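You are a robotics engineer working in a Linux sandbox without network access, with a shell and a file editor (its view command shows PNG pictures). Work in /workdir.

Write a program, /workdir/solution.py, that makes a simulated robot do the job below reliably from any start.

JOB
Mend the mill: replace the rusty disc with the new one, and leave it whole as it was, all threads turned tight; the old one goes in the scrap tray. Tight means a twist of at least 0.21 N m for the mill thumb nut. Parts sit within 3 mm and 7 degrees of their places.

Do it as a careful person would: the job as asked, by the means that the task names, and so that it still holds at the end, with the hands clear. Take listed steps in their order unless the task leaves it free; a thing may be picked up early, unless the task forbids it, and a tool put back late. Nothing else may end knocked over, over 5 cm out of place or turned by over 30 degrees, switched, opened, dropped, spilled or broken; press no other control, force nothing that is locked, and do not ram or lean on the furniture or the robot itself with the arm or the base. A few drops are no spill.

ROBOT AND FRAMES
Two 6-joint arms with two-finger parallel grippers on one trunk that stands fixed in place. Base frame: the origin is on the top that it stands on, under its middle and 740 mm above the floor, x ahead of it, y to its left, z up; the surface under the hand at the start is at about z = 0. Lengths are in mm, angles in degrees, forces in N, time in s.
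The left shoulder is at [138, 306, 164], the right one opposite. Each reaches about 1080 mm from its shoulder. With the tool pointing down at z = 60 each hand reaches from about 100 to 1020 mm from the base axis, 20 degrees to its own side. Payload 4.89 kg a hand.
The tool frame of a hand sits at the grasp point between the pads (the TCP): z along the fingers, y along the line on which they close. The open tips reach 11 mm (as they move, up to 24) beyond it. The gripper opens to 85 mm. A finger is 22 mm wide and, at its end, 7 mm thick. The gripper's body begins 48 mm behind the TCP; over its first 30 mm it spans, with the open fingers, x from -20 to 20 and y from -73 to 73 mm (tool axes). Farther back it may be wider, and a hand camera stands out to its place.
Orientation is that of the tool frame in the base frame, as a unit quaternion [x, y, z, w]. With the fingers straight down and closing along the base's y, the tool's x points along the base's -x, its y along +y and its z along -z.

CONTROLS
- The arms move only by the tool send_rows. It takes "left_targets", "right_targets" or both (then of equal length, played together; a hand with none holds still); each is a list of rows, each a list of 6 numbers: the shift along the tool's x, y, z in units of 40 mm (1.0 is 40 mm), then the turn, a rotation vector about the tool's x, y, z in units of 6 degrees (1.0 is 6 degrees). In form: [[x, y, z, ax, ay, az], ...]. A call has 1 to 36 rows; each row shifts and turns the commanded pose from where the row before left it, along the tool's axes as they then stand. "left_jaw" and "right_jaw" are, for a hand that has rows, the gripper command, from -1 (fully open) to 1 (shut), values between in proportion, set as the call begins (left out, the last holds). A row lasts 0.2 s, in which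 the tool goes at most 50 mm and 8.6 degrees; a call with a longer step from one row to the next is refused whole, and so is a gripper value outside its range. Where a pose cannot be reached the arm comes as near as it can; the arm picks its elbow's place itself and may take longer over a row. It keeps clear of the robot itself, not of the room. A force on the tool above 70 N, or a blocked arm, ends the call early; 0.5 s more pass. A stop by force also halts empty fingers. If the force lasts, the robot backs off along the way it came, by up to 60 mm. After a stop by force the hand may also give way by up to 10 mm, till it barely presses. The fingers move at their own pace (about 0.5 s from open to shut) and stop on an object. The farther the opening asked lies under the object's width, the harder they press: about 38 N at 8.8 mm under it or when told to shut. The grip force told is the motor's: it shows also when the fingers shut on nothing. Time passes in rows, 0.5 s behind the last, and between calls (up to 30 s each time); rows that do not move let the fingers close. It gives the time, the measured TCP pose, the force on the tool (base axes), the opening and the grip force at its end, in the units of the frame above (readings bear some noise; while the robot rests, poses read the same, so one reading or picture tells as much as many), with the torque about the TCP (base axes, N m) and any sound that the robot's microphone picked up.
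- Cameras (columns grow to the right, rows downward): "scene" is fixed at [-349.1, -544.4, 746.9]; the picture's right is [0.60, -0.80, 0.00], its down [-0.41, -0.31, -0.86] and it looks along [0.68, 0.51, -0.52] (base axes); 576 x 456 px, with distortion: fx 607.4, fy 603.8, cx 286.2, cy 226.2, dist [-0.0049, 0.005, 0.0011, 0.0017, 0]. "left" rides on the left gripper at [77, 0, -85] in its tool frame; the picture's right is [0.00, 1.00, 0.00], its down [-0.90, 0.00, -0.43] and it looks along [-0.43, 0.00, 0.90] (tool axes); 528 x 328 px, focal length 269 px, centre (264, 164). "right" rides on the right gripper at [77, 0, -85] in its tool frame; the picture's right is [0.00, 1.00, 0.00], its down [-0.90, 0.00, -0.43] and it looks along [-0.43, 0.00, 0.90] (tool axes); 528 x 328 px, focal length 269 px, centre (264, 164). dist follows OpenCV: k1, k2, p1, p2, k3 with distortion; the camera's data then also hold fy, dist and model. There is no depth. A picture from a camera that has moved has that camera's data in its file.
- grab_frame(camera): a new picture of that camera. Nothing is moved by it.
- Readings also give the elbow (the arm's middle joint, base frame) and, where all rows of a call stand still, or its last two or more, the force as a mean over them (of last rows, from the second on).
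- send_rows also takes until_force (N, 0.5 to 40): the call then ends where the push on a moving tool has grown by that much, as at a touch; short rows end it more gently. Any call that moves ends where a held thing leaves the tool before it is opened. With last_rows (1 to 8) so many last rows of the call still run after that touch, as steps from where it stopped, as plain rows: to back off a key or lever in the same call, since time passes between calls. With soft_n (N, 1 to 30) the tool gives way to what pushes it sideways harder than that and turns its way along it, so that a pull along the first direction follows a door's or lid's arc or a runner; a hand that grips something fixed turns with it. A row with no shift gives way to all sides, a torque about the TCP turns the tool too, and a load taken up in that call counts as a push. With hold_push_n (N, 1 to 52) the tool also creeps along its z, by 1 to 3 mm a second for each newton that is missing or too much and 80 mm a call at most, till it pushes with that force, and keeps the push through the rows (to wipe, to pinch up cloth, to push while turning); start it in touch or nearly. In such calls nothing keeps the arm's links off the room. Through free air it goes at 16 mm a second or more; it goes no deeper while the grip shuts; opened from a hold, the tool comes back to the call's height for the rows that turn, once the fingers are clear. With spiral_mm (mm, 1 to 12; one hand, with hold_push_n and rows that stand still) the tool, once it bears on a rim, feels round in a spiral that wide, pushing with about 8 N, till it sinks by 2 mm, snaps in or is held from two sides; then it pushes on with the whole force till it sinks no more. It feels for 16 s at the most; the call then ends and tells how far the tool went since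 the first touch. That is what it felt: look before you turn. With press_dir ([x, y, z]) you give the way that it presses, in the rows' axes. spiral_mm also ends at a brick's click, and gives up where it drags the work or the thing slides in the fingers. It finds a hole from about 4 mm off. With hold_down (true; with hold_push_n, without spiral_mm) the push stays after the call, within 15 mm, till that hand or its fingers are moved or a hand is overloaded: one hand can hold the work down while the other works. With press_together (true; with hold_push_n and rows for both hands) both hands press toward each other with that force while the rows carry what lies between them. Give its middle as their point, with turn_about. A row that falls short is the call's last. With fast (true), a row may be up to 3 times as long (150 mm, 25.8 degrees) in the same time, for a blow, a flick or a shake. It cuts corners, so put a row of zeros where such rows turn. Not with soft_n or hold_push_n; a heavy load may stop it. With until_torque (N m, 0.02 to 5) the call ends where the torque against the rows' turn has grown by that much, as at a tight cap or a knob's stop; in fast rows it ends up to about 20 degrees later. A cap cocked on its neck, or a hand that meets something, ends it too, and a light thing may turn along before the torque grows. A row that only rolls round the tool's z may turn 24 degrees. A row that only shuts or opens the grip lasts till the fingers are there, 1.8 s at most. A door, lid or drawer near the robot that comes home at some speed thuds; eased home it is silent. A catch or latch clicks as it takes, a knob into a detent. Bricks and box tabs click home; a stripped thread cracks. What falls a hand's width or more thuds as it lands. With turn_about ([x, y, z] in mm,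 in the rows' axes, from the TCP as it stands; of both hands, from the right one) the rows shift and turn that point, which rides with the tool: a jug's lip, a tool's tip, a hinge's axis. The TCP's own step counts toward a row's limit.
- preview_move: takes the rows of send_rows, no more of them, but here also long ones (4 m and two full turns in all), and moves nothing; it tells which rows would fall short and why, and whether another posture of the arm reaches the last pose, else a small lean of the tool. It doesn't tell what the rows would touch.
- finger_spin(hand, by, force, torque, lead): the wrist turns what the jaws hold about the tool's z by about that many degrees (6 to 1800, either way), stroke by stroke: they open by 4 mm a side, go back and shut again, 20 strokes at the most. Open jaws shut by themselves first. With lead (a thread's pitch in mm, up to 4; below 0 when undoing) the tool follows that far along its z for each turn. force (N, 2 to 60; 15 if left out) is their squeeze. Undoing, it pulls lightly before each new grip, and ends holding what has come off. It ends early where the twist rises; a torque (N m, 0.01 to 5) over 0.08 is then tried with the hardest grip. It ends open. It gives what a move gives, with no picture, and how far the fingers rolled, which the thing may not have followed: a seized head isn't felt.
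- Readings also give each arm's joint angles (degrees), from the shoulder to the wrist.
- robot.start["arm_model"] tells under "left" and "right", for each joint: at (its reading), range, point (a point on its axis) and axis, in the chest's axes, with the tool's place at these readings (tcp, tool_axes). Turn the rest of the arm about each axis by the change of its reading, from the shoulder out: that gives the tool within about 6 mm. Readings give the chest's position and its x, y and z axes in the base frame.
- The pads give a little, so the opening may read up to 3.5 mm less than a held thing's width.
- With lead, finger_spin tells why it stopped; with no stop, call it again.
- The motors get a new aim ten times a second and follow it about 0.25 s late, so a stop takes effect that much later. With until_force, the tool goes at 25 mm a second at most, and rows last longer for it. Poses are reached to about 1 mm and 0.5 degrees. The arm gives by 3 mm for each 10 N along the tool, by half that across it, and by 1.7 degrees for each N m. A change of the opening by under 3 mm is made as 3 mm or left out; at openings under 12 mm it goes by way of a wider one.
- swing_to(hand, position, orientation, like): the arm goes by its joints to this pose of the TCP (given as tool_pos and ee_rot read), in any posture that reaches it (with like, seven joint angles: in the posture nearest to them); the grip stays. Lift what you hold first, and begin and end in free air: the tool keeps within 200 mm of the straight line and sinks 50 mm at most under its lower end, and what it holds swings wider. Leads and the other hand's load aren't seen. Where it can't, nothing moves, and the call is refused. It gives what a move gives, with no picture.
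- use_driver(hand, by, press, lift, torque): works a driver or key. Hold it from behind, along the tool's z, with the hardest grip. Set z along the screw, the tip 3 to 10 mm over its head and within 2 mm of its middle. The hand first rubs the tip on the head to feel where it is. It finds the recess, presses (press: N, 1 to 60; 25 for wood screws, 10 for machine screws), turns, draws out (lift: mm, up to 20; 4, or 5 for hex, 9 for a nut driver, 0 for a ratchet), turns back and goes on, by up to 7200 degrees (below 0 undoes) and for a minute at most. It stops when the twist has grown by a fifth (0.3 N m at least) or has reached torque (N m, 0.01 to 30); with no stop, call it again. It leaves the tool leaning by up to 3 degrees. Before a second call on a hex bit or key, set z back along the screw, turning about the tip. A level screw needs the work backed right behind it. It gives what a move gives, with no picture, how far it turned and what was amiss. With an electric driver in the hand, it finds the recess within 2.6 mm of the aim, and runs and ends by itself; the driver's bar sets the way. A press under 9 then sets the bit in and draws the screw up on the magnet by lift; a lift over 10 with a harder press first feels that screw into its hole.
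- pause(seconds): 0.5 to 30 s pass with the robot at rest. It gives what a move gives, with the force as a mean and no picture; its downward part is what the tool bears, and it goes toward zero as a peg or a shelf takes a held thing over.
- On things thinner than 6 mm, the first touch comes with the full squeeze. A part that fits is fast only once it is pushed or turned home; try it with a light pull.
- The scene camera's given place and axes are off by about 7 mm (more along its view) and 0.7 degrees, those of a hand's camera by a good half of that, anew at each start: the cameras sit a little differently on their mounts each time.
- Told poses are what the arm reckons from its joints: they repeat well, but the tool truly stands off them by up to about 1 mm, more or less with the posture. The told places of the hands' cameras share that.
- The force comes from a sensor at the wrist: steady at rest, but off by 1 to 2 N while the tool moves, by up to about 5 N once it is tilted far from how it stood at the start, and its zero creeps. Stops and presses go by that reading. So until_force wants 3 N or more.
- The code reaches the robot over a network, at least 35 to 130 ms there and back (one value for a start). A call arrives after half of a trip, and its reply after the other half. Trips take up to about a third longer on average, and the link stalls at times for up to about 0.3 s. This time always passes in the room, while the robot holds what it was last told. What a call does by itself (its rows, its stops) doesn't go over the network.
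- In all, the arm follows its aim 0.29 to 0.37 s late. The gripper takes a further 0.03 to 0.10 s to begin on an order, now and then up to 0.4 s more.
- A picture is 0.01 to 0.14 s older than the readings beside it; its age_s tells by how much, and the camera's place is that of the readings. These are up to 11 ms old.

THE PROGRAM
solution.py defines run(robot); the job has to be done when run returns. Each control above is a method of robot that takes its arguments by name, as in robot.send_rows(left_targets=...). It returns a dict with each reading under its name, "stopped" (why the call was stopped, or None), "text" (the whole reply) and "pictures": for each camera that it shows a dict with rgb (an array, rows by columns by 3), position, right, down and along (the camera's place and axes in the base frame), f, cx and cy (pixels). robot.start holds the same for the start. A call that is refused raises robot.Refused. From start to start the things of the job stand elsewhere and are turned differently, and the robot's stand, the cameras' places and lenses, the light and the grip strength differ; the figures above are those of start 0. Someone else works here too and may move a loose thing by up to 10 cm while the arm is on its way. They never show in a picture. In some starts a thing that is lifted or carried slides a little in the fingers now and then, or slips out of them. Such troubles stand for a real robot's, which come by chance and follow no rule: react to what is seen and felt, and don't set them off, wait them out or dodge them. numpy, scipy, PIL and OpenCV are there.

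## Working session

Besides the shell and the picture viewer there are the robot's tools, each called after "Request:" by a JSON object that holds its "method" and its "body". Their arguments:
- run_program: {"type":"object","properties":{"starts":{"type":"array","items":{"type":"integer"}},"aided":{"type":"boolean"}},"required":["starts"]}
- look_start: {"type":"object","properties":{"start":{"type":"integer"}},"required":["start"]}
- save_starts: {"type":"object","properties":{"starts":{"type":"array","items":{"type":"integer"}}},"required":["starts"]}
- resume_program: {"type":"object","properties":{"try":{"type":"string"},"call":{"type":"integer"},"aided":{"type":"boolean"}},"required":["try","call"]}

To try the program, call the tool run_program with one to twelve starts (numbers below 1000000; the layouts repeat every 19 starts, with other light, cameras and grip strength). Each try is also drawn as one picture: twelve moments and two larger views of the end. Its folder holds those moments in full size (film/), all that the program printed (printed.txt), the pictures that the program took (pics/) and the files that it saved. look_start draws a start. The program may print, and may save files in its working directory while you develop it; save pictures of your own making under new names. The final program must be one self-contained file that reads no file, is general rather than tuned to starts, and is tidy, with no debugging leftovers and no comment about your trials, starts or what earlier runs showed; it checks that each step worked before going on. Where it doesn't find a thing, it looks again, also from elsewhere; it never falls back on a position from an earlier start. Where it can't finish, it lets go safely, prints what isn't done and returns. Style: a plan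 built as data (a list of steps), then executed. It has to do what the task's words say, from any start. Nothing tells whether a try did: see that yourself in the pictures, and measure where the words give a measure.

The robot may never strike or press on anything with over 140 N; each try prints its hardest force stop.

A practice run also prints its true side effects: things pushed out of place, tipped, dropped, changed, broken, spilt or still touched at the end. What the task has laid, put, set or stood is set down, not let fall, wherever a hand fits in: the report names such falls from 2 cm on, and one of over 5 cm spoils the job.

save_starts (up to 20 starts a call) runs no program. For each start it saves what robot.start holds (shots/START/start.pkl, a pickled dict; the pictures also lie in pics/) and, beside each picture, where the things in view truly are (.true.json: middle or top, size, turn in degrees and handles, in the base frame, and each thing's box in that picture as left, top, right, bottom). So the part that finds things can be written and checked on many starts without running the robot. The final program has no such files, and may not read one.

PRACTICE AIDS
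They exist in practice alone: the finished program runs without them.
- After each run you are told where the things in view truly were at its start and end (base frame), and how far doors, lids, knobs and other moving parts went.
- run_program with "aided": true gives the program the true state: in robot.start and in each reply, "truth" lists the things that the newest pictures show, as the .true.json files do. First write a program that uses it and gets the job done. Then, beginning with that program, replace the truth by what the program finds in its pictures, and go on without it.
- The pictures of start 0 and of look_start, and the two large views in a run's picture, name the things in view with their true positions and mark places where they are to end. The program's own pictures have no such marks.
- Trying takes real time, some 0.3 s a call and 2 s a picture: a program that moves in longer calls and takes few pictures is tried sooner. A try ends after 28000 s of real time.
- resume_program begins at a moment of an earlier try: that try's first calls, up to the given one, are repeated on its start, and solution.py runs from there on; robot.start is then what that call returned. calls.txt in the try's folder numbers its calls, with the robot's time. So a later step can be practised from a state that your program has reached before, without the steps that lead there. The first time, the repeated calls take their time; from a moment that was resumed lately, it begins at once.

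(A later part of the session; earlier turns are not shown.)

Request:
{"method": "run_program", "body": {"starts": [157,158,159,160,161,162,163,164,165,166,167,168], "aided": true}}

```text
start 157: the program ran to its end; ended at 746 s after 459 calls; force stops 0; side effects: none; picture: runs/042_start157/film.png
truly, at the start (base frame, mm): new disc middle [365.0, -89.0, 8.0], turned -68.0 degrees; mill runner middle [370.0, 140.0, 74.0], turned -90.0 degrees; feed auger middle [370.0, 140.0, 115.0], turned -90.0 degrees; corn hopper middle [370.0, 140.0, 89.0], turned -90.0 degrees; mill crank middle [370.0, 100.0, 170.0], turned -90.0 degrees; mill thumb nut middle [370.0, 140.0, 171.0], turned -90.0 degrees; scrap top [430.0, 440.0, 4.0], turned -90.0 degrees; corn mill leaflet middle [630.0, -87.0, 133.0], turned -77.0 degrees; scrap tray middle [430.0, 440.0, 13.0], turned -90.0 degrees
truly, at the end (base frame, mm): new disc middle [370.0, 141.0, 54.0], turned -91.0 degrees; mill runner middle [370.0, 140.0, 74.0], turned -90.0 degrees; feed auger middle [370.0, 140.0, 115.0], turned -92.0 degrees; corn hopper middle [370.0, 139.0, 89.0], turned -90.0 degrees; mill crank middle [369.0, 101.0, 170.0], turned -92.0 degrees; mill thumb nut middle [370.0, 140.0, 171.0], turned 124.0 degrees; rusty disc middle [429.0, 441.0, 12.0], turned -90.0 degrees; scrap top [430.0, 440.0, 4.0], turned -90.0 degrees
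Could not take off the auger: the part slipped out of the fingers.
The mill is mended.

start 158: the program ran to its end; ended at 691 s after 415 calls; force stops 0; side effects: none; picture: runs/042_start158/film.png
truly, at the start (base frame, mm): new disc middle [243.0, -198.0, 8.0], turned 133.0 degrees; mill runner middle [370.0, -110.0, 74.0], turned -90.0 degrees; feed auger middle [370.0, -110.0, 115.0], turned -90.0 degrees; corn hopper middle [370.0, -110.0, 89.0], turned -90.0 degrees; mill crank middle [370.0, -150.0, 170.0], turned -90.0 degrees; mill thumb nut middle [370.0, -110.0, 171.0], turned -90.0 degrees; scrap top [430.0, 190.0, 4.0], turned -90.0 degrees; scrap tray middle [430.0, 190.0, 13.0], turned -90.0 degrees; corn mill leaflet middle [656.0, -369.0, 133.0], turned -83.0 degrees
truly, at the end (base frame, mm): new disc middle [370.0, -109.0, 54.0], turned 90.0 degrees; mill runner middle [370.0, -110.0, 74.0], turned -90.0 degrees; feed auger middle [370.0, -110.0, 115.0], turned -93.0 degrees; corn hopper middle [371.0, -109.0, 89.0], turned -90.0 degrees; mill crank middle [370.0, -149.0, 170.0], turned -91.0 degrees; mill thumb nut middle [370.0, -110.0, 171.0], turned 163.0 degrees; rusty disc middle [431.0, 189.0, 12.0], turned -45.0 degrees; scrap top [430.0, 190.0, 4.0], turned -90.0 degrees; scrap tray middle [430.0, 190.0, 13.0], turned -90.0 degrees
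The mill is mended.

start 159: the program ran to its end; ended at 752 s after 436 calls; force stops 0; side effects: none; picture: runs/042_start159/film.png
truly, at the start (base frame, mm): new disc middle [261.0, -34.0, 8.0], turned -80.0 degrees; mill runner middle [420.0, 40.0, 74.0], turned -90.0 degrees; feed auger middle [420.0, 40.0, 115.0], turned -90.0 degrees; corn hopper middle [420.0, 40.0, 89.0], turned -90.0 degrees; mill crank middle [420.0, 0.0, 170.0], turned -90.0 degrees; mill thumb nut middle [420.0, 40.0, 171.0], turned -90.0 degrees; scrap top [480.0, 340.0, 4.0], turned -90.0 degrees; scrap tray middle [480.0, 340.0, 13.0], turned -90.0 degrees; corn mill leaflet middle [680.0, -231.0, 133.0], turned -105.0 degrees
truly, at the end (base frame, mm): new disc middle [420.0, 40.0, 54.0], turned -90.0 degrees; mill runner middle [420.0, 40.0, 74.0], turned -90.0 degrees; feed auger middle [420.0, 40.0, 115.0], turned -92.0 degrees; corn hopper middle [421.0, 39.0, 89.0], turned -90.0 degrees; mill crank middle [420.0, 1.0, 170.0], turned -91.0 degrees; mill thumb nut middle [420.0, 40.0, 171.0], turned 166.0 degrees; rusty disc middle [483.0, 340.0, 12.0], turned -90.0 degrees; scrap top [480.0, 340.0, 4.0], turned -90.0 degrees
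Could not put on the crank: the fingers did not get the crank.
The mill is mended.

start 160: the program ran to its end; ended at 650 s after 428 calls; force stops 0; side effects: none; picture: runs/042_start160/film.png
truly, at the start (base frame, mm): new disc middle [197.0, -206.0, 8.0], turned 87.0 degrees; mill runner middle [370.0, -110.0, 74.0], turned -90.0 degrees; feed auger middle [370.0, -110.0, 115.0], turned -90.0 degrees; corn hopper middle [370.0, -110.0, 89.0], turned -90.0 degrees; mill crank middle [370.0, -150.0, 170.0], turned -90.0 degrees; mill thumb nut middle [370.0, -110.0, 171.0], turned -90.0 degrees; scrap top [430.0, 190.0, 4.0], turned -90.0 degrees; corn mill leaflet middle [577.0, -401.0, 133.0], turned -88.0 degrees; scrap tray middle [430.0, 190.0, 13.0], turned -90.0 degrees
truly, at the end (base frame, mm): new disc middle [370.0, -109.0, 54.0], turned 90.0 degrees; mill runner middle [370.0, -109.0, 74.0], turned -92.0 degrees; feed auger middle [370.0, -110.0, 115.0], turned -93.0 degrees; corn hopper middle [370.0, -110.0, 89.0], turned -89.0 degrees; mill crank middle [369.0, -149.0, 170.0], turned -92.0 degrees; mill thumb nut middle [370.0, -110.0, 171.0], turned 158.0 degrees; rusty disc middle [431.0, 191.0, 12.0], turned -45.0 degrees; scrap top [430.0, 190.0, 4.0], turned -90.0 degrees; scrap tray middle [430.0, 190.0, 13.0], turned -90.0 degrees
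The mill is mended.

start 161: the program ran to its end; ended at 719 s after 426 calls; force stops 0; side effects: none; picture: runs/042_start161/film.png
truly, at the start (base frame, mm): new disc middle [190.0, -150.0, 8.0], turned -103.0 degrees; mill runner middle [420.0, 40.0, 74.0], turned -90.0 degrees; feed auger middle [420.0, 40.0, 115.0], turned -90.0 degrees; corn hopper middle [420.0, 40.0, 89.0], turned -90.0 degrees; mill crank middle [420.0, 0.0, 170.0], turned -90.0 degrees; mill thumb nut middle [420.0, 40.0, 171.0], turned -90.0 degrees; scrap top [480.0, 340.0, 4.0], turned -90.0 degrees; corn mill leaflet middle [603.0, -275.0, 133.0], turned -85.0 degrees; scrap tray middle [480.0, 340.0, 13.0], turned -90.0 degrees
truly, at the end (base frame, mm): new disc middle [420.0, 40.0, 54.0], turned -89.0 degrees; mill runner middle [419.0, 40.0, 74.0], turned -90.0 degrees; feed auger middle [420.0, 40.0, 115.0], turned -92.0 degrees; corn hopper middle [419.0, 39.0, 89.0], turned -90.0 degrees; mill crank middle [419.0, 1.0, 170.0], turned -91.0 degrees; mill thumb nut middle [420.0, 40.0, 171.0], turned 160.0 degrees; rusty disc middle [480.0, 341.0, 12.0], turned -90.0 degrees; scrap top [480.0, 340.0, 4.0], turned -90.0 degrees
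Could not put on the new disc: the fingers met something on the way to the new disc.
The mill is mended.

start 162: the program ran to its end; ended at 717 s after 419 calls; force stops 0; side effects: none; picture: runs/042_start162/film.png
truly, at the start (base frame, mm): new disc middle [287.0, 13.0, 8.0], turned 142.0 degrees; mill runner middle [420.0, 90.0, 74.0], turned -90.0 degrees; feed auger middle [420.0, 90.0, 115.0], turned -90.0 degrees; corn hopper middle [420.0, 90.0, 89.0], turned -90.0 degrees; mill crank middle [420.0, 50.0, 170.0], turned -90.0 degrees; mill thumb nut middle [420.0, 90.0, 171.0], turned -90.0 degrees; scrap top [480.0, 390.0, 4.0], turned -90.0 degrees; scrap tray middle [480.0, 390.0, 13.0], turned -90.0 degrees; corn mill leaflet middle [702.0, -56.0, 133.0], turned -91.0 degrees
truly, at the end (base frame, mm): new disc middle [420.0, 91.0, 54.0], turned 90.0 degrees; mill runner middle [420.0, 90.0, 74.0], turned -90.0 degrees; feed auger middle [420.0, 90.0, 115.0], turned -93.0 degrees; corn hopper middle [420.0, 90.0, 89.0], turned -91.0 degrees; mill crank middle [419.0, 51.0, 170.0], turned -93.0 degrees; mill thumb nut middle [420.0, 90.0, 171.0], turned 148.0 degrees; rusty disc middle [480.0, 391.0, 12.0], turned -90.0 degrees; scrap top [480.0, 390.0, 4.0], turned -90.0 degrees
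The mill is mended.

start 163: the program ran to its end; ended at 686 s after 428 calls; force stops 0; side effects: none; picture: runs/042_start163/film.png
truly, at the start (base frame, mm): new disc middle [200.0, 37.0, 8.0], turned 35.0 degrees; mill runner middle [420.0, 40.0, 74.0], turned -90.0 degrees; feed auger middle [420.0, 40.0, 115.0], turned -90.0 degrees; corn hopper middle [420.0, 40.0, 89.0], turned -90.0 degrees; mill crank middle [420.0, 0.0, 170.0], turned -90.0 degrees; mill thumb nut middle [420.0, 40.0, 171.0], turned -90.0 degrees; scrap top [480.0, 340.0, 4.0], turned -90.0 degrees; scrap tray middle [480.0, 340.0, 13.0], turned -90.0 degrees; corn mill leaflet middle [594.0, -211.0, 133.0], turned -91.0 degrees
truly, at the end (base frame, mm): new disc middle [420.0, 40.0, 54.0], turned 91.0 degrees; mill runner middle [420.0, 40.0, 74.0], turned -30.0 degrees; feed auger middle [420.0, 41.0, 115.0], turned -92.0 degrees; corn hopper middle [420.0, 41.0, 89.0], turned -90.0 degrees; mill crank middle [420.0, 1.0, 170.0], turned -90.0 degrees; mill thumb nut middle [420.0, 40.0, 171.0], turned 145.0 degrees; rusty disc middle [480.0, 341.0, 12.0], turned -90.0 degrees; scrap top [480.0, 340.0, 4.0], turned -90.0 degrees
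Could not put on the runner: the fingers did not get the runner.
The mill is mended.

start 164: the program ran to its end; ended at 729 s after 435 calls; force stops 0; side effects: none; picture: runs/042_start164/film.png
truly, at the start (base frame, mm): new disc middle [196.0, -306.0, 8.0], turned -128.0 degrees; mill runner middle [420.0, -60.0, 74.0], turned -90.0 degrees; feed auger middle [420.0, -60.0, 115.0], turned -90.0 degrees; corn hopper middle [420.0, -60.0, 89.0], turned -90.0 degrees; mill crank middle [420.0, -100.0, 170.0], turned -90.0 degrees; mill thumb nut middle [420.0, -60.0, 171.0], turned -90.0 degrees; scrap top [480.0, 240.0, 4.0], turned -90.0 degrees; corn mill leaflet middle [596.0, -394.0, 133.0], turned -104.0 degrees; scrap tray middle [480.0, 240.0, 13.0], turned -90.0 degrees
truly, at the end (base frame, mm): new disc middle [420.0, -60.0, 54.0], turned -91.0 degrees; mill runner middle [420.0, -60.0, 74.0], turned -89.0 degrees; feed auger middle [420.0, -60.0, 115.0], turned -93.0 degrees; corn hopper middle [421.0, -59.0, 89.0], turned -90.0 degrees; mill crank middle [419.0, -99.0, 170.0], turned -93.0 degrees; mill thumb nut middle [420.0, -60.0, 171.0], turned 158.0 degrees; rusty disc middle [481.0, 242.0, 12.0], turned -90.0 degrees; scrap top [480.0, 240.0, 4.0], turned -90.0 degrees; scrap tray middle [480.0, 240.0, 13.0], turned -90.0 degrees
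The mill is mended.

start 165: the program ran to its end; ended at 757 s after 460 calls; force stops 0; side effects: none; picture: runs/042_start165/film.png
truly, at the start (base frame, mm): new disc middle [144.0, 217.0, 8.0], turned -33.0 degrees; mill runner middle [270.0, 140.0, 74.0], turned -90.0 degrees; feed auger middle [270.0, 140.0, 115.0], turned -90.0 degrees; corn hopper middle [270.0, 140.0, 89.0], turned -90.0 degrees; mill crank middle [270.0, 100.0, 170.0], turned -90.0 degrees; mill thumb nut middle [270.0, 140.0, 171.0], turned -90.0 degrees; scrap top [330.0, 440.0, 4.0], turned -90.0 degrees; scrap tray middle [330.0, 440.0, 13.0], turned -90.0 degrees; corn mill leaflet middle [510.0, -122.0, 133.0], turned -84.0 degrees
truly, at the end (base frame, mm): new disc middle [270.0, 139.0, 54.0], turned -90.0 degrees; mill runner middle [270.0, 140.0, 74.0], turned -90.0 degrees; feed auger middle [270.0, 140.0, 115.0], turned -90.0 degrees; corn hopper middle [269.0, 140.0, 89.0], turned -90.0 degrees; mill crank middle [271.0, 101.0, 170.0], turned -90.0 degrees; mill thumb nut middle [270.0, 140.0, 171.0], turned 144.0 degrees; rusty disc middle [330.0, 440.0, 12.0], turned -90.0 degrees; scrap top [330.0, 440.0, 4.0], turned -90.0 degrees
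Could not put on the new disc: the part slipped out of the fingers.
The mill is mended.

start 166: the program ran to its end; ended at 715 s after 436 calls; force stops 0; side effects: none; picture: runs/042_start166/film.png
truly, at the start (base frame, mm): new disc middle [139.0, -78.0, 8.0], turned -32.0 degrees; mill runner middle [320.0, 140.0, 74.0], turned -90.0 degrees; feed auger middle [320.0, 140.0, 115.0], turned -90.0 degrees; corn hopper middle [320.0, 140.0, 89.0], turned -90.0 degrees; mill crank middle [320.0, 100.0, 170.0], turned -90.0 degrees; mill thumb nut middle [320.0, 140.0, 171.0], turned -90.0 degrees; scrap top [380.0, 440.0, 4.0], turned -90.0 degrees; scrap tray middle [380.0, 440.0, 13.0], turned -90.0 degrees; corn mill leaflet middle [468.0, -223.0, 133.0], turned -103.0 degrees
truly, at the end (base frame, mm): new disc middle [320.0, 141.0, 54.0], turned -90.0 degrees; mill runner middle [320.0, 140.0, 74.0], turned -90.0 degrees; feed auger middle [320.0, 140.0, 115.0], turned -91.0 degrees; corn hopper middle [320.0, 140.0, 89.0], turned -91.0 degrees; mill crank middle [320.0, 101.0, 170.0], turned -90.0 degrees; mill thumb nut middle [320.0, 140.0, 171.0], turned 148.0 degrees; rusty disc middle [379.0, 440.0, 12.0], turned -90.0 degrees; scrap top [380.0, 440.0, 4.0], turned -90.0 degrees
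Could not put on the new disc: the fingers did not get the new disc.
The mill is mended.

start 167: the program ran to its end; ended at 726 s after 443 calls; force stops 0; side effects: none; picture: runs/042_start167/film.png
truly, at the start (base frame, mm): new disc middle [230.0, -221.0, 8.0], turned -101.0 degrees; feed auger middle [220.0, -60.0, 115.0], turned -90.0 degrees; corn hopper middle [220.0, -60.0, 89.0], turned -90.0 degrees; mill crank middle [220.0, -100.0, 170.0], turned -90.0 degrees; mill thumb nut middle [220.0, -60.0, 171.0], turned -90.0 degrees; corn mill leaflet middle [406.0, -337.0, 133.0], turned -88.0 degrees
truly, at the end (base frame, mm): new disc middle [220.0, -59.0, 54.0], turned -90.0 degrees; mill runner middle [220.0, -60.0, 74.0], turned -90.0 degrees; feed auger middle [220.0, -60.0, 115.0], turned -92.0 degrees; corn hopper middle [220.0, -60.0, 89.0], turned -90.0 degrees; mill crank middle [219.0, -99.0, 170.0], turned -92.0 degrees; mill thumb nut middle [220.0, -60.0, 171.0], turned 159.0 degrees; rusty disc middle [280.0, 241.0, 12.0], turned -180.0 degrees; scrap top [280.0, 240.0, 4.0], turned -90.0 degrees; scrap tray middle [280.0, 240.0, 13.0], turned -90.0 degrees
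The mill is mended.

start 168: the program ran to its end; ended at 699 s after 412 calls; force stops 0; side effects: none; picture: runs/042_start168/film.png
truly, at the start (base frame, mm): new disc middle [222.0, -44.0, 8.0], turned -95.0 degrees; mill runner middle [320.0, 140.0, 74.0], turned -90.0 degrees; feed auger middle [320.0, 140.0, 115.0], turned -90.0 degrees; corn hopper middle [320.0, 140.0, 89.0], turned -90.0 degrees; mill crank middle [320.0, 100.0, 170.0], turned -90.0 degrees; mill thumb nut middle [320.0, 140.0, 171.0], turned -90.0 degrees; scrap top [380.0, 440.0, 4.0], turned -90.0 degrees; corn mill leaflet middle [548.0, -142.0, 133.0], turned -74.0 degrees; scrap tray middle [380.0, 440.0, 13.0], turned -90.0 degrees
truly, at the end (base frame, mm): new disc middle [320.0, 141.0, 54.0], turned 90.0 degrees; mill runner middle [320.0, 140.0, 74.0], turned -90.0 degrees; feed auger middle [320.0, 140.0, 115.0], turned -92.0 degrees; corn hopper middle [321.0, 139.0, 89.0], turned -89.0 degrees; mill crank middle [320.0, 101.0, 170.0], turned -90.0 degrees; mill thumb nut middle [320.0, 140.0, 171.0], turned 163.0 degrees; rusty disc middle [381.0, 441.0, 12.0], turned -90.0 degrees; scrap top [380.0, 440.0, 4.0], turned -90.0 degrees
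The mill is mended.
```

```bash
cd /workdir; wc -l src/*.py; awk 'length>120' src/*.py; cat src/a_arm.py src/b_see.py
```

```text
  258 src/a_arm.py
  303 src/b_see.py
  234 src/c_parts.py
  585 src/d_job.py
 1380 total
"""Mend the corn mill: swap its rusty disc for the new one and build it up again.

The left arm does the work and sees with its hand camera; the right arm keeps out of the way.
Lengths are in mm, angles in degrees, forces in N, all in the base frame unless said otherwise.
"""
import math
from copy import copy
from dataclasses import dataclass, replace
from itertools import islice

import cv2
import numpy as np
from scipy.optimize import least_squares
from scipy.spatial.transform import Rotation

UP = np.array([0.0, 0.0, 1.0])
FINGERS_DOWN = np.diag([-1.0, 1.0, -1.0])
STRIDE = 35    # of a row through free air


class Trouble(Exception):
    """A step did not work out."""


def vec(x, y, z=0.0):
    return np.array([x, y, z], float)


def apart(one, other):
    """The level distance between points."""
    return np.linalg.norm((one - other)[..., :2], axis=-1)


def about_z(angle):
    return Rotation.from_euler("z", angle, degrees=True).as_matrix()


def about_y(angle):
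    return Rotation.from_euler("y", angle, degrees=True).as_matrix()


def nearest(angle, to, period):
    """The angle that equals `angle` up to whole periods and lies nearest to `to`."""
    return angle + period * round((to - angle) / period)


# ---------------------------------------------------------------- moving

@dataclass(frozen=True)
class Pose:
    """A hand pose: fingers down, leant towards the camera's side, then turned about the vertical."""
    pos: np.ndarray
    yaw: float = 0.0
    lean: float = 0.0

    @staticmethod
    def of(pos, rot):
        yaw = math.degrees(math.atan2(-rot[0, 1], rot[1, 1]))
        fingers = about_z(-yaw) @ rot[:, 2]
        return Pose(pos, yaw, math.degrees(math.atan2(fingers[0], -fingers[2])))

    @property
    def rot(self):
        return about_z(self.yaw) @ about_y(-self.lean) @ FINGERS_DOWN

    def raised(self, by):
        return replace(self, pos=self.pos + by * UP)

    def advanced(self, by):
        """Shifted level, the way that the fingers slant."""
        return replace(self, pos=self.pos + math.copysign(1, self.lean) * by * about_z(self.yaw)[:, 0])

    def at_height(self, z):
        return self.raised(z - self.pos[2])

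    def resembles(self, other):
        """Whether the fingers stand much the same in both poses."""
        turns = nearest(self.yaw - other.yaw, 0, 180), self.lean - other.lean
        return apart(self.pos, other.pos) < 12 and math.hypot(*turns) < 15


def spaced(poses, step):
    """Poses along the line from the first of these through the others, at most one step and 7 degrees apart."""
    marks = np.array([[*pose.pos, pose.yaw, pose.lean] for pose in poses])
    moves = np.diff(marks, axis=0)
    lengths = np.maximum(np.linalg.norm(moves[:, :3], axis=1) / step, np.linalg.norm(moves[:, 3:], axis=1) / 7)
    along = np.r_[0, np.cumsum(lengths)]
    stops = np.linspace(0, along[-1], max(1, math.ceil(along[-1])) + 1)[1:]
    rows = np.column_stack([np.interp(stops, along, column) for column in marks.T])
    return [Pose(row[:3], *row[3:]) for row in rows]


class Arm:
    """One arm. Rows count from the commanded pose, so that pose is tracked here as the aim."""
    STILL = [0.0] * 6

    def __init__(self, robot, side):
        self.robot, self.side = robot, side
        self.reply = robot.start
        self.base = vec(*robot.start["arm_model"][side]["point"][0]) + robot.start["chest position"]
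        self.least_width = 0    # fingers that close further have lost what they held
        self.trust_readings()

    def reading(self, name):
        return np.array(self.reply[f"{self.side}_{name}"], float)

    @property
    def pos(self):
        return self.reading("tool_pos")

    @property
    def rot(self):
        return Rotation.from_quat(self.reading("ee_rot")).as_matrix()

    @property
    def width(self):
        return float(self.reading("width"))

    @property
    def twist(self):
        return float(self.reading("torque")[2])

    @property
    def pose(self):
        """The pose as measured."""
        return Pose.of(self.pos, self.rot)

    @property
    def aim(self):
        """The pose as commanded."""
        return Pose.of(self.aim_pos, self.aim_rot)

    @property
    def wind(self):
        """How far the last joint stands from the middle of its range."""
        return float(self.reading("joint angles")[-1])

    def bearing(self, pos):
        return math.degrees(math.atan2(pos[1] - self.base[1], pos[0] - self.base[0]))

    def balls(self, pose, opening=85):
        """Balls (middle, radius) round the fingertips, knuckles, camera, gripper body, wrist and forearm's end."""
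        tip, rot = opening / 2 + 4, pose.rot
        hand = [(0, tip, 2, 14), (0, -tip, 2, 14), (0, 52, -60, 25), (0, -52, -60, 25),
                (77, 0, -85, 35), (0, 0, -120, 48)]
        wrist = pose.pos - 242 * rot[:, 2]
        heading = self.bearing(wrist) + math.degrees(math.asin(133 / max(apart(wrist, self.base), 133)))
        sideways = about_z(heading)[:, 1]
        back = np.cross(sideways, rot[:, 2])
        bend = wrist + 100 * back / np.linalg.norm(back)
        return ([(pose.pos + rot @ ball[:3], ball[3]) for ball in hand]
                + [(middle, 62) for middle in (wrist, bend, bend + 127 * sideways)])

    def trust_readings(self):
        self.aim_pos, self.aim_rot = self.pos, self.rot

    def send(self, rows, **options):
        """Plays rows; tells whether they ran to their end."""
        try:
            self.reply = self.robot.send_rows(**{f"{self.side}_targets": rows}, **options)
        except self.robot.Refused as refusal:
            raise Trouble(f"a move was refused: {refusal}") from refusal
        if self.width < self.least_width:
            self.least_width = 0
            self.trust_readings()
            raise Trouble("the part slipped out of the fingers")
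        return not self.reply["stopped"] and not any("out of reach" in key for key in self.reply)

    def way_to(self, target, step):
        """The poses on the straight way to the target, one for each row, turning so that the wrist unwinds."""
        start = self.aim
        unwound = start.yaw + self.bearing(target.pos) - self.bearing(start.pos) - self.wind
        return spaced([start, replace(target, yaw=nearest(target.yaw, unwound, 360))], step)

    def rows_along(self, way):
        rows, pos, rot = [], self.aim_pos, self.aim_rot
        for pose in way:
            turn = Rotation.from_matrix(rot.T @ pose.rot).as_rotvec(degrees=True)
            rows.append(np.r_[rot.T @ (pose.pos - pos) / 40, turn / 6].tolist())
            pos, rot = pose.pos, pose.rot
        return rows

    def follow(self, way, **options):
        """Follows the poses; tells whether it got to the last one."""
        for first in range(0, len(way), 36):
            piece = way[first:first + 36]
            start, end = self.aim_pos, piece[-1]
            if not self.send(self.rows_along(piece), **options):
                self.trust_readings()
                line = end.pos - start
                if "until_force" in options and self.reply["stopped"] and line.any():
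                    self.aim_pos = start + line * (self.pos - start).dot(line) / line.dot(line)
                    self.aim_rot = end.rot
                return False
            self.aim_pos, self.aim_rot = end.pos, end.rot
        return True

    def move(self, target):
        self.move_along(self.way_to(target, STRIDE))

    def move_along(self, way):
        """Goes through free air."""
        if not self.follow(way):
            raise Trouble(f"the {self.side} arm was stopped on its way")
        drift = Rotation.from_matrix(self.aim_rot.T @ self.rot).as_rotvec()
        self.aim_pos = self.aim_pos + 0.4 * (self.pos - self.aim_pos)
        self.aim_rot = self.aim_rot @ Rotation.from_rotvec(0.4 * drift).as_matrix()

    def settle(self, target):
        """Goes through free air, and corrects until the readings agree with the target."""
        self.move(target)
        for _ in range(2):
            if apart(self.pos, target.pos) > 0.55:
                self.aim_pos = self.pos
                self.move(target)

    def feel(self, target, force, step=4):
        """Goes slowly towards the target; tells whether it met something first."""
        return not self.follow(self.way_to(target, step), until_force=force)

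    def roll(self, angle, sink=0.0, step=22.5, **options):
        """Turns about the fingers' axis, anticlockwise from above; tells whether it ran to its end."""
        count = math.ceil(abs(angle) / step)
        done = self.send([[0, 0, sink / count / 40, 0, 0, -angle / count / 6]] * count, **options)
        if done:
            self.aim_pos = self.aim_pos + sink * self.aim_rot[:, 2]
            self.aim_rot = self.aim_rot @ about_z(-angle)
        else:
            self.trust_readings()
        return done

    def press(self, rows, force, **options):
        """Plays rows while pushing straight down."""
        self.send(rows, hold_push_n=force, press_dir=(self.rot.T @ -UP).tolist(), **options)
        self.trust_readings()

    def spiral(self, radius, force):
        """Feels round for the hole."""
        self.press([self.STILL] * 3, force, spiral_mm=radius)

    def wipe(self, target, force):
        self.press(self.rows_along(self.way_to(target, 1.5)), force)

    def jaws(self, opening):
        self.least_width = 0
        for _ in range(3):
            if self.send([self.STILL] * 2, **{f"{self.side}_jaw": 1 - 2 * opening / 85}):
                return
            self.trust_readings()
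        raise Trouble("the fingers are blocked")

    def can_follow(self, way):
        """Whether the arm reaches all along the way."""
        try:
            reply = self.robot.preview_move(**{f"{self.side}_targets": self.rows_along(way[1:-1:3] + way[-1:])})
        except self.robot.Refused:
            return False
        return "every row is in reach" in reply["text"]


# ---------------------------------------------------------------- seeing

@dataclass(frozen=True)
class Place:
    """Where a part is: the middle of its underside, and its turn about the vertical."""
    pos: np.ndarray
    turn: float = 0.0

    def raised(self, by):
        return replace(self, pos=self.pos + by * UP)

    def carry(self, points):
        """Where these points of the part are."""
        return self.pos + points @ about_z(self.turn).T

    def turned_near(self, turn, period):
        return replace(self, turn=nearest(self.turn, turn, period))


# Tints: colours against the bench's own, as logs of red/green, blue/green and brightness, each (middle, spread).
GREEN = [((0, 0, -0.2), (0.05, 0.045, 0.8))]
DARK = [((0.14, 0.125, -0.8), (0.06, 0.055, 0.5))]
HOLE = [((0.08, 0.06, -1.9), (0.15, 0.12, 0.55))]
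STEEL = [((0.16, 0.105, 0.2), (0.07, 0.05, 0.5))]
BARE_METAL = [((0.15, 0.1, 0), (0.06, 0.05, 1))]
RED = [((0.85, 0.06, -0.7), (0.22, 0.08, 0.55))]
TAN = [((0.38, -0.25, 0.05), (0.08, 0.13, 0.45))]
BRASS = [((0.31, -0.33, -0.5), (0.1, 0.2, 0.55))]
YELLOW = [((0.39, -0.8, 0), (0.09, 0.42, 0.55))]
RUST = [((0.55, -0.15, -0.55), (0.09, 0.09, 0.45))]
GROUND = GREEN + YELLOW    # the bench or the scrap tray

# Shades: how the outside of an edge compares with its inside, as the way the colour changes and what counts of it.
LIGHTER = (0, 0, 1), (1.5, 1.5, 1)
DARKER = (0, 0, -1), (1.5, 1.5, 1)
EITHER = (0, 0, 0), (1.5, 1.5, 1)
GREENER = (-1, -1, 0), (3, 3, 0)


def likeness(colours, tint):
    misses = [(((colours - middle) / spread) ** 2).sum(axis=-1) for middle, spread in np.float32(tint)]
    return np.exp(-0.5 * np.min(misses, axis=0))


class Picture:
    """A picture of the hand camera. The mount is the camera's error: a shift and a turn in its own axes."""

    def __init__(self, shot, mount):
        self.told = np.array(shot["position"], float), np.column_stack([shot["right"], shot["down"], shot["along"]])
        self.focal, self.centre = shot["f"], np.array([shot["cx"], shot["cy"]], float)
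        logs = np.log(cv2.GaussianBlur(shot["rgb"].astype(np.float32), (0, 0), 0.8) + 12)
        colour = np.dstack([logs[..., 0] - logs[..., 1], logs[..., 2] - logs[..., 1], logs[..., 1]])
        red, blue = colour[..., 0], colour[..., 1]
        greenish = (red + blue < -0.25) & (red < -0.1) & (blue > -0.3)
        self.colour = colour - np.float32(np.median(colour[greenish], axis=0) if greenish.any() else (-0.22, -0.12, 5))
        self.remount(mount)

    def remount(self, mount):
        position, axes = self.told
        self.position = position + axes @ mount[:3]
        self.axes = axes @ Rotation.from_rotvec(mount[3:], degrees=True).as_matrix()

    @property
    def target(self):
        """The point of the bench in the middle of the picture."""
        return self.position - self.axes[:, 2] * self.position[2] / self.axes[2, 2]

    def local(self, points):
        return (points - self.position) @ self.axes

    def project(self, points):
        local = self.local(points)
        return local[..., :2] / np.maximum(local[..., 2:], 1.0) * self.focal + self.centre

    def colours(self, pixels):
        """The colours at these pixels; beyond the picture's border they are NaN."""
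        return cv2.remap(self.colour, pixels.astype(np.float32), None, cv2.INTER_LINEAR,
                         borderMode=cv2.BORDER_CONSTANT, borderValue=(np.nan,) * 3)


def ring(radius, z, count=24, x=0.0, y=0.0):
    """Points on a level circle, each with its outward direction."""
    angles = (np.arange(count) + 0.5) * 2 * np.pi / count
    outward = np.column_stack([np.cos(angles), np.sin(angles), np.zeros(count)])
    return np.hstack([vec(x, y, z) + radius * outward, outward])


def line(start, end, count=4):
    """Points on a straight edge, each with the level direction to its right."""
    start, end = vec(*start), vec(*end)
    outward = np.cross(end - start, UP)
    shares = (np.arange(count)[:, None] + 0.5) / count
    return np.hstack([start + shares * (end - start), np.tile(outward / np.linalg.norm(outward), (count, 1))])


def outline(*corners, count=4):
    return np.vstack([line(start, end, count) for start, end in zip(corners, corners[1:])])


def polygon(sides, radius, z, count=3, turn=0):
    """The sides of a regular polygon with a corner at that turn."""
    return outline(*[about_z(turn + 360 * k / sides) @ vec(radius, 0, z) for k in range(sides + 1)], count=count)


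def mirrored(points):
    """These points and their mirror images across the x axis."""
    return np.vstack([points, points * [1, -1, 1, 1, -1, 1]])


def tabs(half_width, inner, outer, z):
    """The outlines of two tabs that stand out along +y and -y."""
    return mirrored(outline((half_width, inner, z), (half_width, outer, z),
                            (-half_width, outer, z), (-half_width, inner, z)))


class Looks:
    """What a part looks like, in its own frame.

    edges: its upper edges; skirt: its lower edges, which count where they face the camera;
    core: coloured patches that are alike at any turn; marks: those that tell its turn.
    """

    def __init__(self, edges, core, marks=(), skirt=()):
        self.edges = np.vstack([points for _, points in [*edges, *skirt]])
        self.shades = np.float32([shade for shade, points in [*edges, *skirt] for _ in points])
        self.on_skirt = np.arange(len(self.edges)) >= sum(len(points) for _, points in edges)
        self.core, self.patches = core, [*core, *marks]
        self.middle = (self.edges[:, :3].min(axis=0) + self.edges[:, :3].max(axis=0)) / 2 * (1, 1, 0)
        self.radius = float(apart(self.edges[:, :3], self.middle).max())

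    def sharpness(self, picture, pos, rot):
        """For each pose, how clearly the picture shows the edges there, from 0 to 1."""
        points = pos[:, None] + self.edges[:, :3] @ rot.transpose(0, 2, 1)
        outward = self.edges[:, 3:] @ rot.transpose(0, 2, 1)
        pixels = picture.project(points)
        across = picture.project(points + outward) - pixels
        across /= np.linalg.norm(across, axis=-1, keepdims=True) + 1e-9
        step = np.nan_to_num(picture.colours(pixels + across) - picture.colours(pixels - across))
        contrast = np.linalg.norm(step * self.shades[:, 1], axis=-1) * ((step * self.shades[:, 0]).sum(axis=-1) >= 0)
        shown = ~self.on_skirt | (((picture.position - points) * outward).sum(axis=-1).mean(axis=0) > 15)
        return (contrast / (contrast + 0.25))[:, shown].mean(axis=1)

    @staticmethod
    def tint(picture, pos, rot, patches):
        """For each pose, how well the picture's colours match the patches there, from 0 to 1."""
        matches = [np.nan_to_num(likeness(picture.colours(picture.project(
            pos[:, None] + points[:, :3] @ rot.transpose(0, 2, 1))), tint)).mean(axis=1) for tint, points in patches]
        return np.exp(np.log(np.array(matches) + 0.05).mean(axis=0))

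    def match(self, picture, places, weight):
        """Edges and colours together, for rows of x, y, z and turn."""
        pos, rot = places[:, :3], about_z(places[:, 3:])
        return self.sharpness(picture, pos, rot) + weight * self.tint(picture, pos, rot, self.patches)

    def quality(self, picture, place):
        """High only where both the edges and the colours are there."""
        pos, rot = place.pos[None], about_z(place.turn)[None]
        return float((self.sharpness(picture, pos, rot) * self.tint(picture, pos, rot, self.patches))[0])


def lattice(*axes):
    return np.stack(np.meshgrid(*axes, indexing="ij"), axis=-1).reshape(-1, len(axes)).astype(float)


def climb(score, start, steps, rounds=5):
    """Looks for the best score on ever finer lattices round the start."""
    pattern = lattice(*[step * np.arange(-2, 3) if step else [0] for step in steps])
    for _ in range(rounds):
        tries = start + pattern
        start = tries[score(tries).argmax()]
        pattern = pattern / 2
    return start


def locate(picture, part, near, reach, depth_step=0):
    """The part's likeliest place within reach of a point at its height, and how well it matches there."""
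    looks = part.looks
    cell = float(np.clip(np.linalg.norm(near - picture.position) / 90, reach / 85, 6))
    span = cell * np.arange(-math.ceil(reach / cell), math.ceil(reach / cell) + 1)
    spots = near + lattice(span, span, [0])
    rough = looks.tint(picture, spots, np.eye(3)[None], looks.core).reshape(len(span), -1)
    peaks = np.flatnonzero(rough == cv2.dilate(rough, np.ones((5, 5))))
    found = []
    for peak in peaks[np.argsort(-rough.flat[peaks])[:6]]:
        shifts = cell * 0.5 * np.arange(-3, 4)
        tries = np.r_[spots[peak], 0] + lattice(shifts, shifts, [0], np.arange(0, part.period, 5))
        best = tries[looks.match(picture, tries, 1).argmax()]
        best = climb(lambda places: looks.match(picture, places, 0.2), best, (cell / 2, cell / 2, depth_step, 2))
        found.append(Place(best[:3], best[3]))
    return max(((place, looks.quality(picture, place)) for place in found), key=lambda find: find[1])


def calibrate(pictures, mill):
    """Finds the camera's mount error and the mill's true place from views of the nut and the hopper on it."""
    def fit_at(mount):
        pictures[0].remount(mount)
        return locate(pictures[0], HOPPER, mill.pos + HOPPER.seat * UP, 18)[1]

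    mount = max(lattice([0], [0], np.arange(-24, 25, 4), [0], [0], [0]), key=fit_at)
    for reach in (18, 6, 4):
        sights = []
        for picture in pictures:
            picture.remount(mount)
            nut, _ = locate(picture, NUT, mill.pos + NUT.seat * UP, reach)
            hopper, _ = locate(picture, HOPPER, mill.pos + HOPPER.seat * UP, reach, depth_step=2)
            sights.append((picture, picture.project(nut.pos + NUT.height * UP),
                           picture.local(hopper.pos + HOPPER.height * UP), hopper.turn))

        def misses(guess):
            result = [guess[:3] / 20, guess[3:6] / 3, guess[8:] / 6]
            for view, nut_pixel, rim_middle, _ in sights:
                view.remount(guess[:6])
                result.append(view.project(vec(*guess[6:8], NUT.seat + NUT.height)) - nut_pixel)
                rim = vec(*(guess[6:8] + guess[8:]), HOPPER.seat + HOPPER.height)
                result.append((view.local(rim) - rim_middle) * (1.5, 1.5, 0.5))
            return np.concatenate(result)

        fit = least_squares(misses, np.r_[mount, mill.pos[:2], 0, 0], loss="soft_l1", f_scale=0.4)
        mount = fit.x[:6]
        mill = Place(vec(*fit.x[6:8]), float(np.median([nearest(sight[3], mill.turn, 180) for sight in sights])))
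    return mount, mill, float(np.percentile(np.abs(fit.fun), 80))


def slide_of(picture, part, place, pose):
    """How far a held part has risen and turned from where the hand should have it. It may also be askew."""
    level, looks = about_z(pose.yaw), part.looks

    def score(slides):
        shift, rise, pitch, turn = np.hsplit(slides, 4)
        attitude = level @ about_y(pitch) @ level.T
        pos = pose.pos + attitude @ (place.pos - pose.pos) + shift * level[:, 0] + rise * UP
        rot = attitude @ about_z(place.turn + turn)
        doubt = 0.004 * shift ** 2 + 0.0015 * np.abs(pitch)
        return looks.sharpness(picture, pos, rot) + 0.3 * looks.tint(picture, pos, rot, looks.patches) - doubt[:, 0]

    tries = lattice((-1, 0, 1), np.arange(-30, 9, 0.75), np.arange(-18, 19, 3), [0])
    best = climb(score, tries[score(tries).argmax()], (0.5, 0.5, 1.5, 0), rounds=3)
    tries = best + lattice([0], [0], [0], np.arange(-28, 29))
    return best[1], tries[score(tries).argmax(), 3]


class Bench:
    """How high things stand on the bench, cell by cell. Where it was never seen bare, they count as tall."""
    CELL = 5
    TALL = 270

    def __init__(self):
        xs, ys = np.arange(-100, 1000, self.CELL), np.arange(-700, 900, self.CELL)
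        self.cells = lattice(xs, ys, [0]).reshape(len(xs), len(ys), 3)
        self.heights = np.float32(np.where(self.cells[..., 0] < 100, 0, self.TALL))    # the robot minds its own feet

    def add(self, picture):
        bare = np.uint8(likeness(picture.colours(picture.project(self.cells)), GREEN) > 0.1)
        self.heights[cv2.medianBlur(bare, 3) > 0] = 0

    def around(self, pos, reach):
        """The distances and heights of the cells in a square round this point."""
        corners = ((pos + [[-reach], [reach + self.CELL]] - self.cells[0, 0]) // self.CELL).clip(0).astype(int)
        square = np.s_[corners[0, 0]:corners[1, 0], corners[0, 1]:corners[1, 1]]
        return apart(self.cells[square], pos), self.heights[square]

    def cap(self, pos, radius, height):
        """Notes that nothing round this point is higher than that."""
        distances, heights = self.around(pos, radius)
        heights[(distances < radius) & (heights > height)] = height

    def pile(self, pos, radius, height):
        """Notes that something round this point is that high."""
        distances, heights = self.around(pos, radius)
        heights[(distances < radius) & (heights < height)] = height

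    def stand(self, points):
        """Notes a block that reaches as far and as high as these points."""
        corners = np.int32(np.rint((points - self.cells[0, 0])[:, 1::-1] / self.CELL))
        block = cv2.fillConvexPoly(np.zeros_like(self.heights), cv2.convexHull(corners), points[:, 2].max())
        self.heights = np.maximum(self.heights, block)

    def with_parts(self, places):
        """This map without its specks, and with these parts at their places."""
        bench = copy(self)
        bench.heights = cv2.morphologyEx(self.heights, cv2.MORPH_OPEN, np.ones((3, 3)))
        for part, place in places.items():
            for block in part.blocks or [part.looks.edges[:, :3] * (1, 1, 0) + part.height * UP]:
                bench.stand(place.carry(block))
        return bench

    def room(self, balls):
        """The least level gap between these balls and what reaches up to them, or ROOM if there is more."""
        gaps = []
        for middle, radius in balls:
            distances, heights = self.around(middle, radius + ROOM)
            gaps.append((distances - radius)[heights > max(middle[2] - radius, 0)].min(initial=ROOM))
        return min(gaps)

    def rise(self, balls, margin=30):
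        """How far these balls must rise to pass over what stands near them."""
        rises = []
        for middle, radius in balls:
            distances, heights = self.around(middle, radius + margin)
            rises.append(heights[distances < radius + margin].max(initial=0) + CLEARANCE - (middle[2] - radius))
        return max(rises)
```

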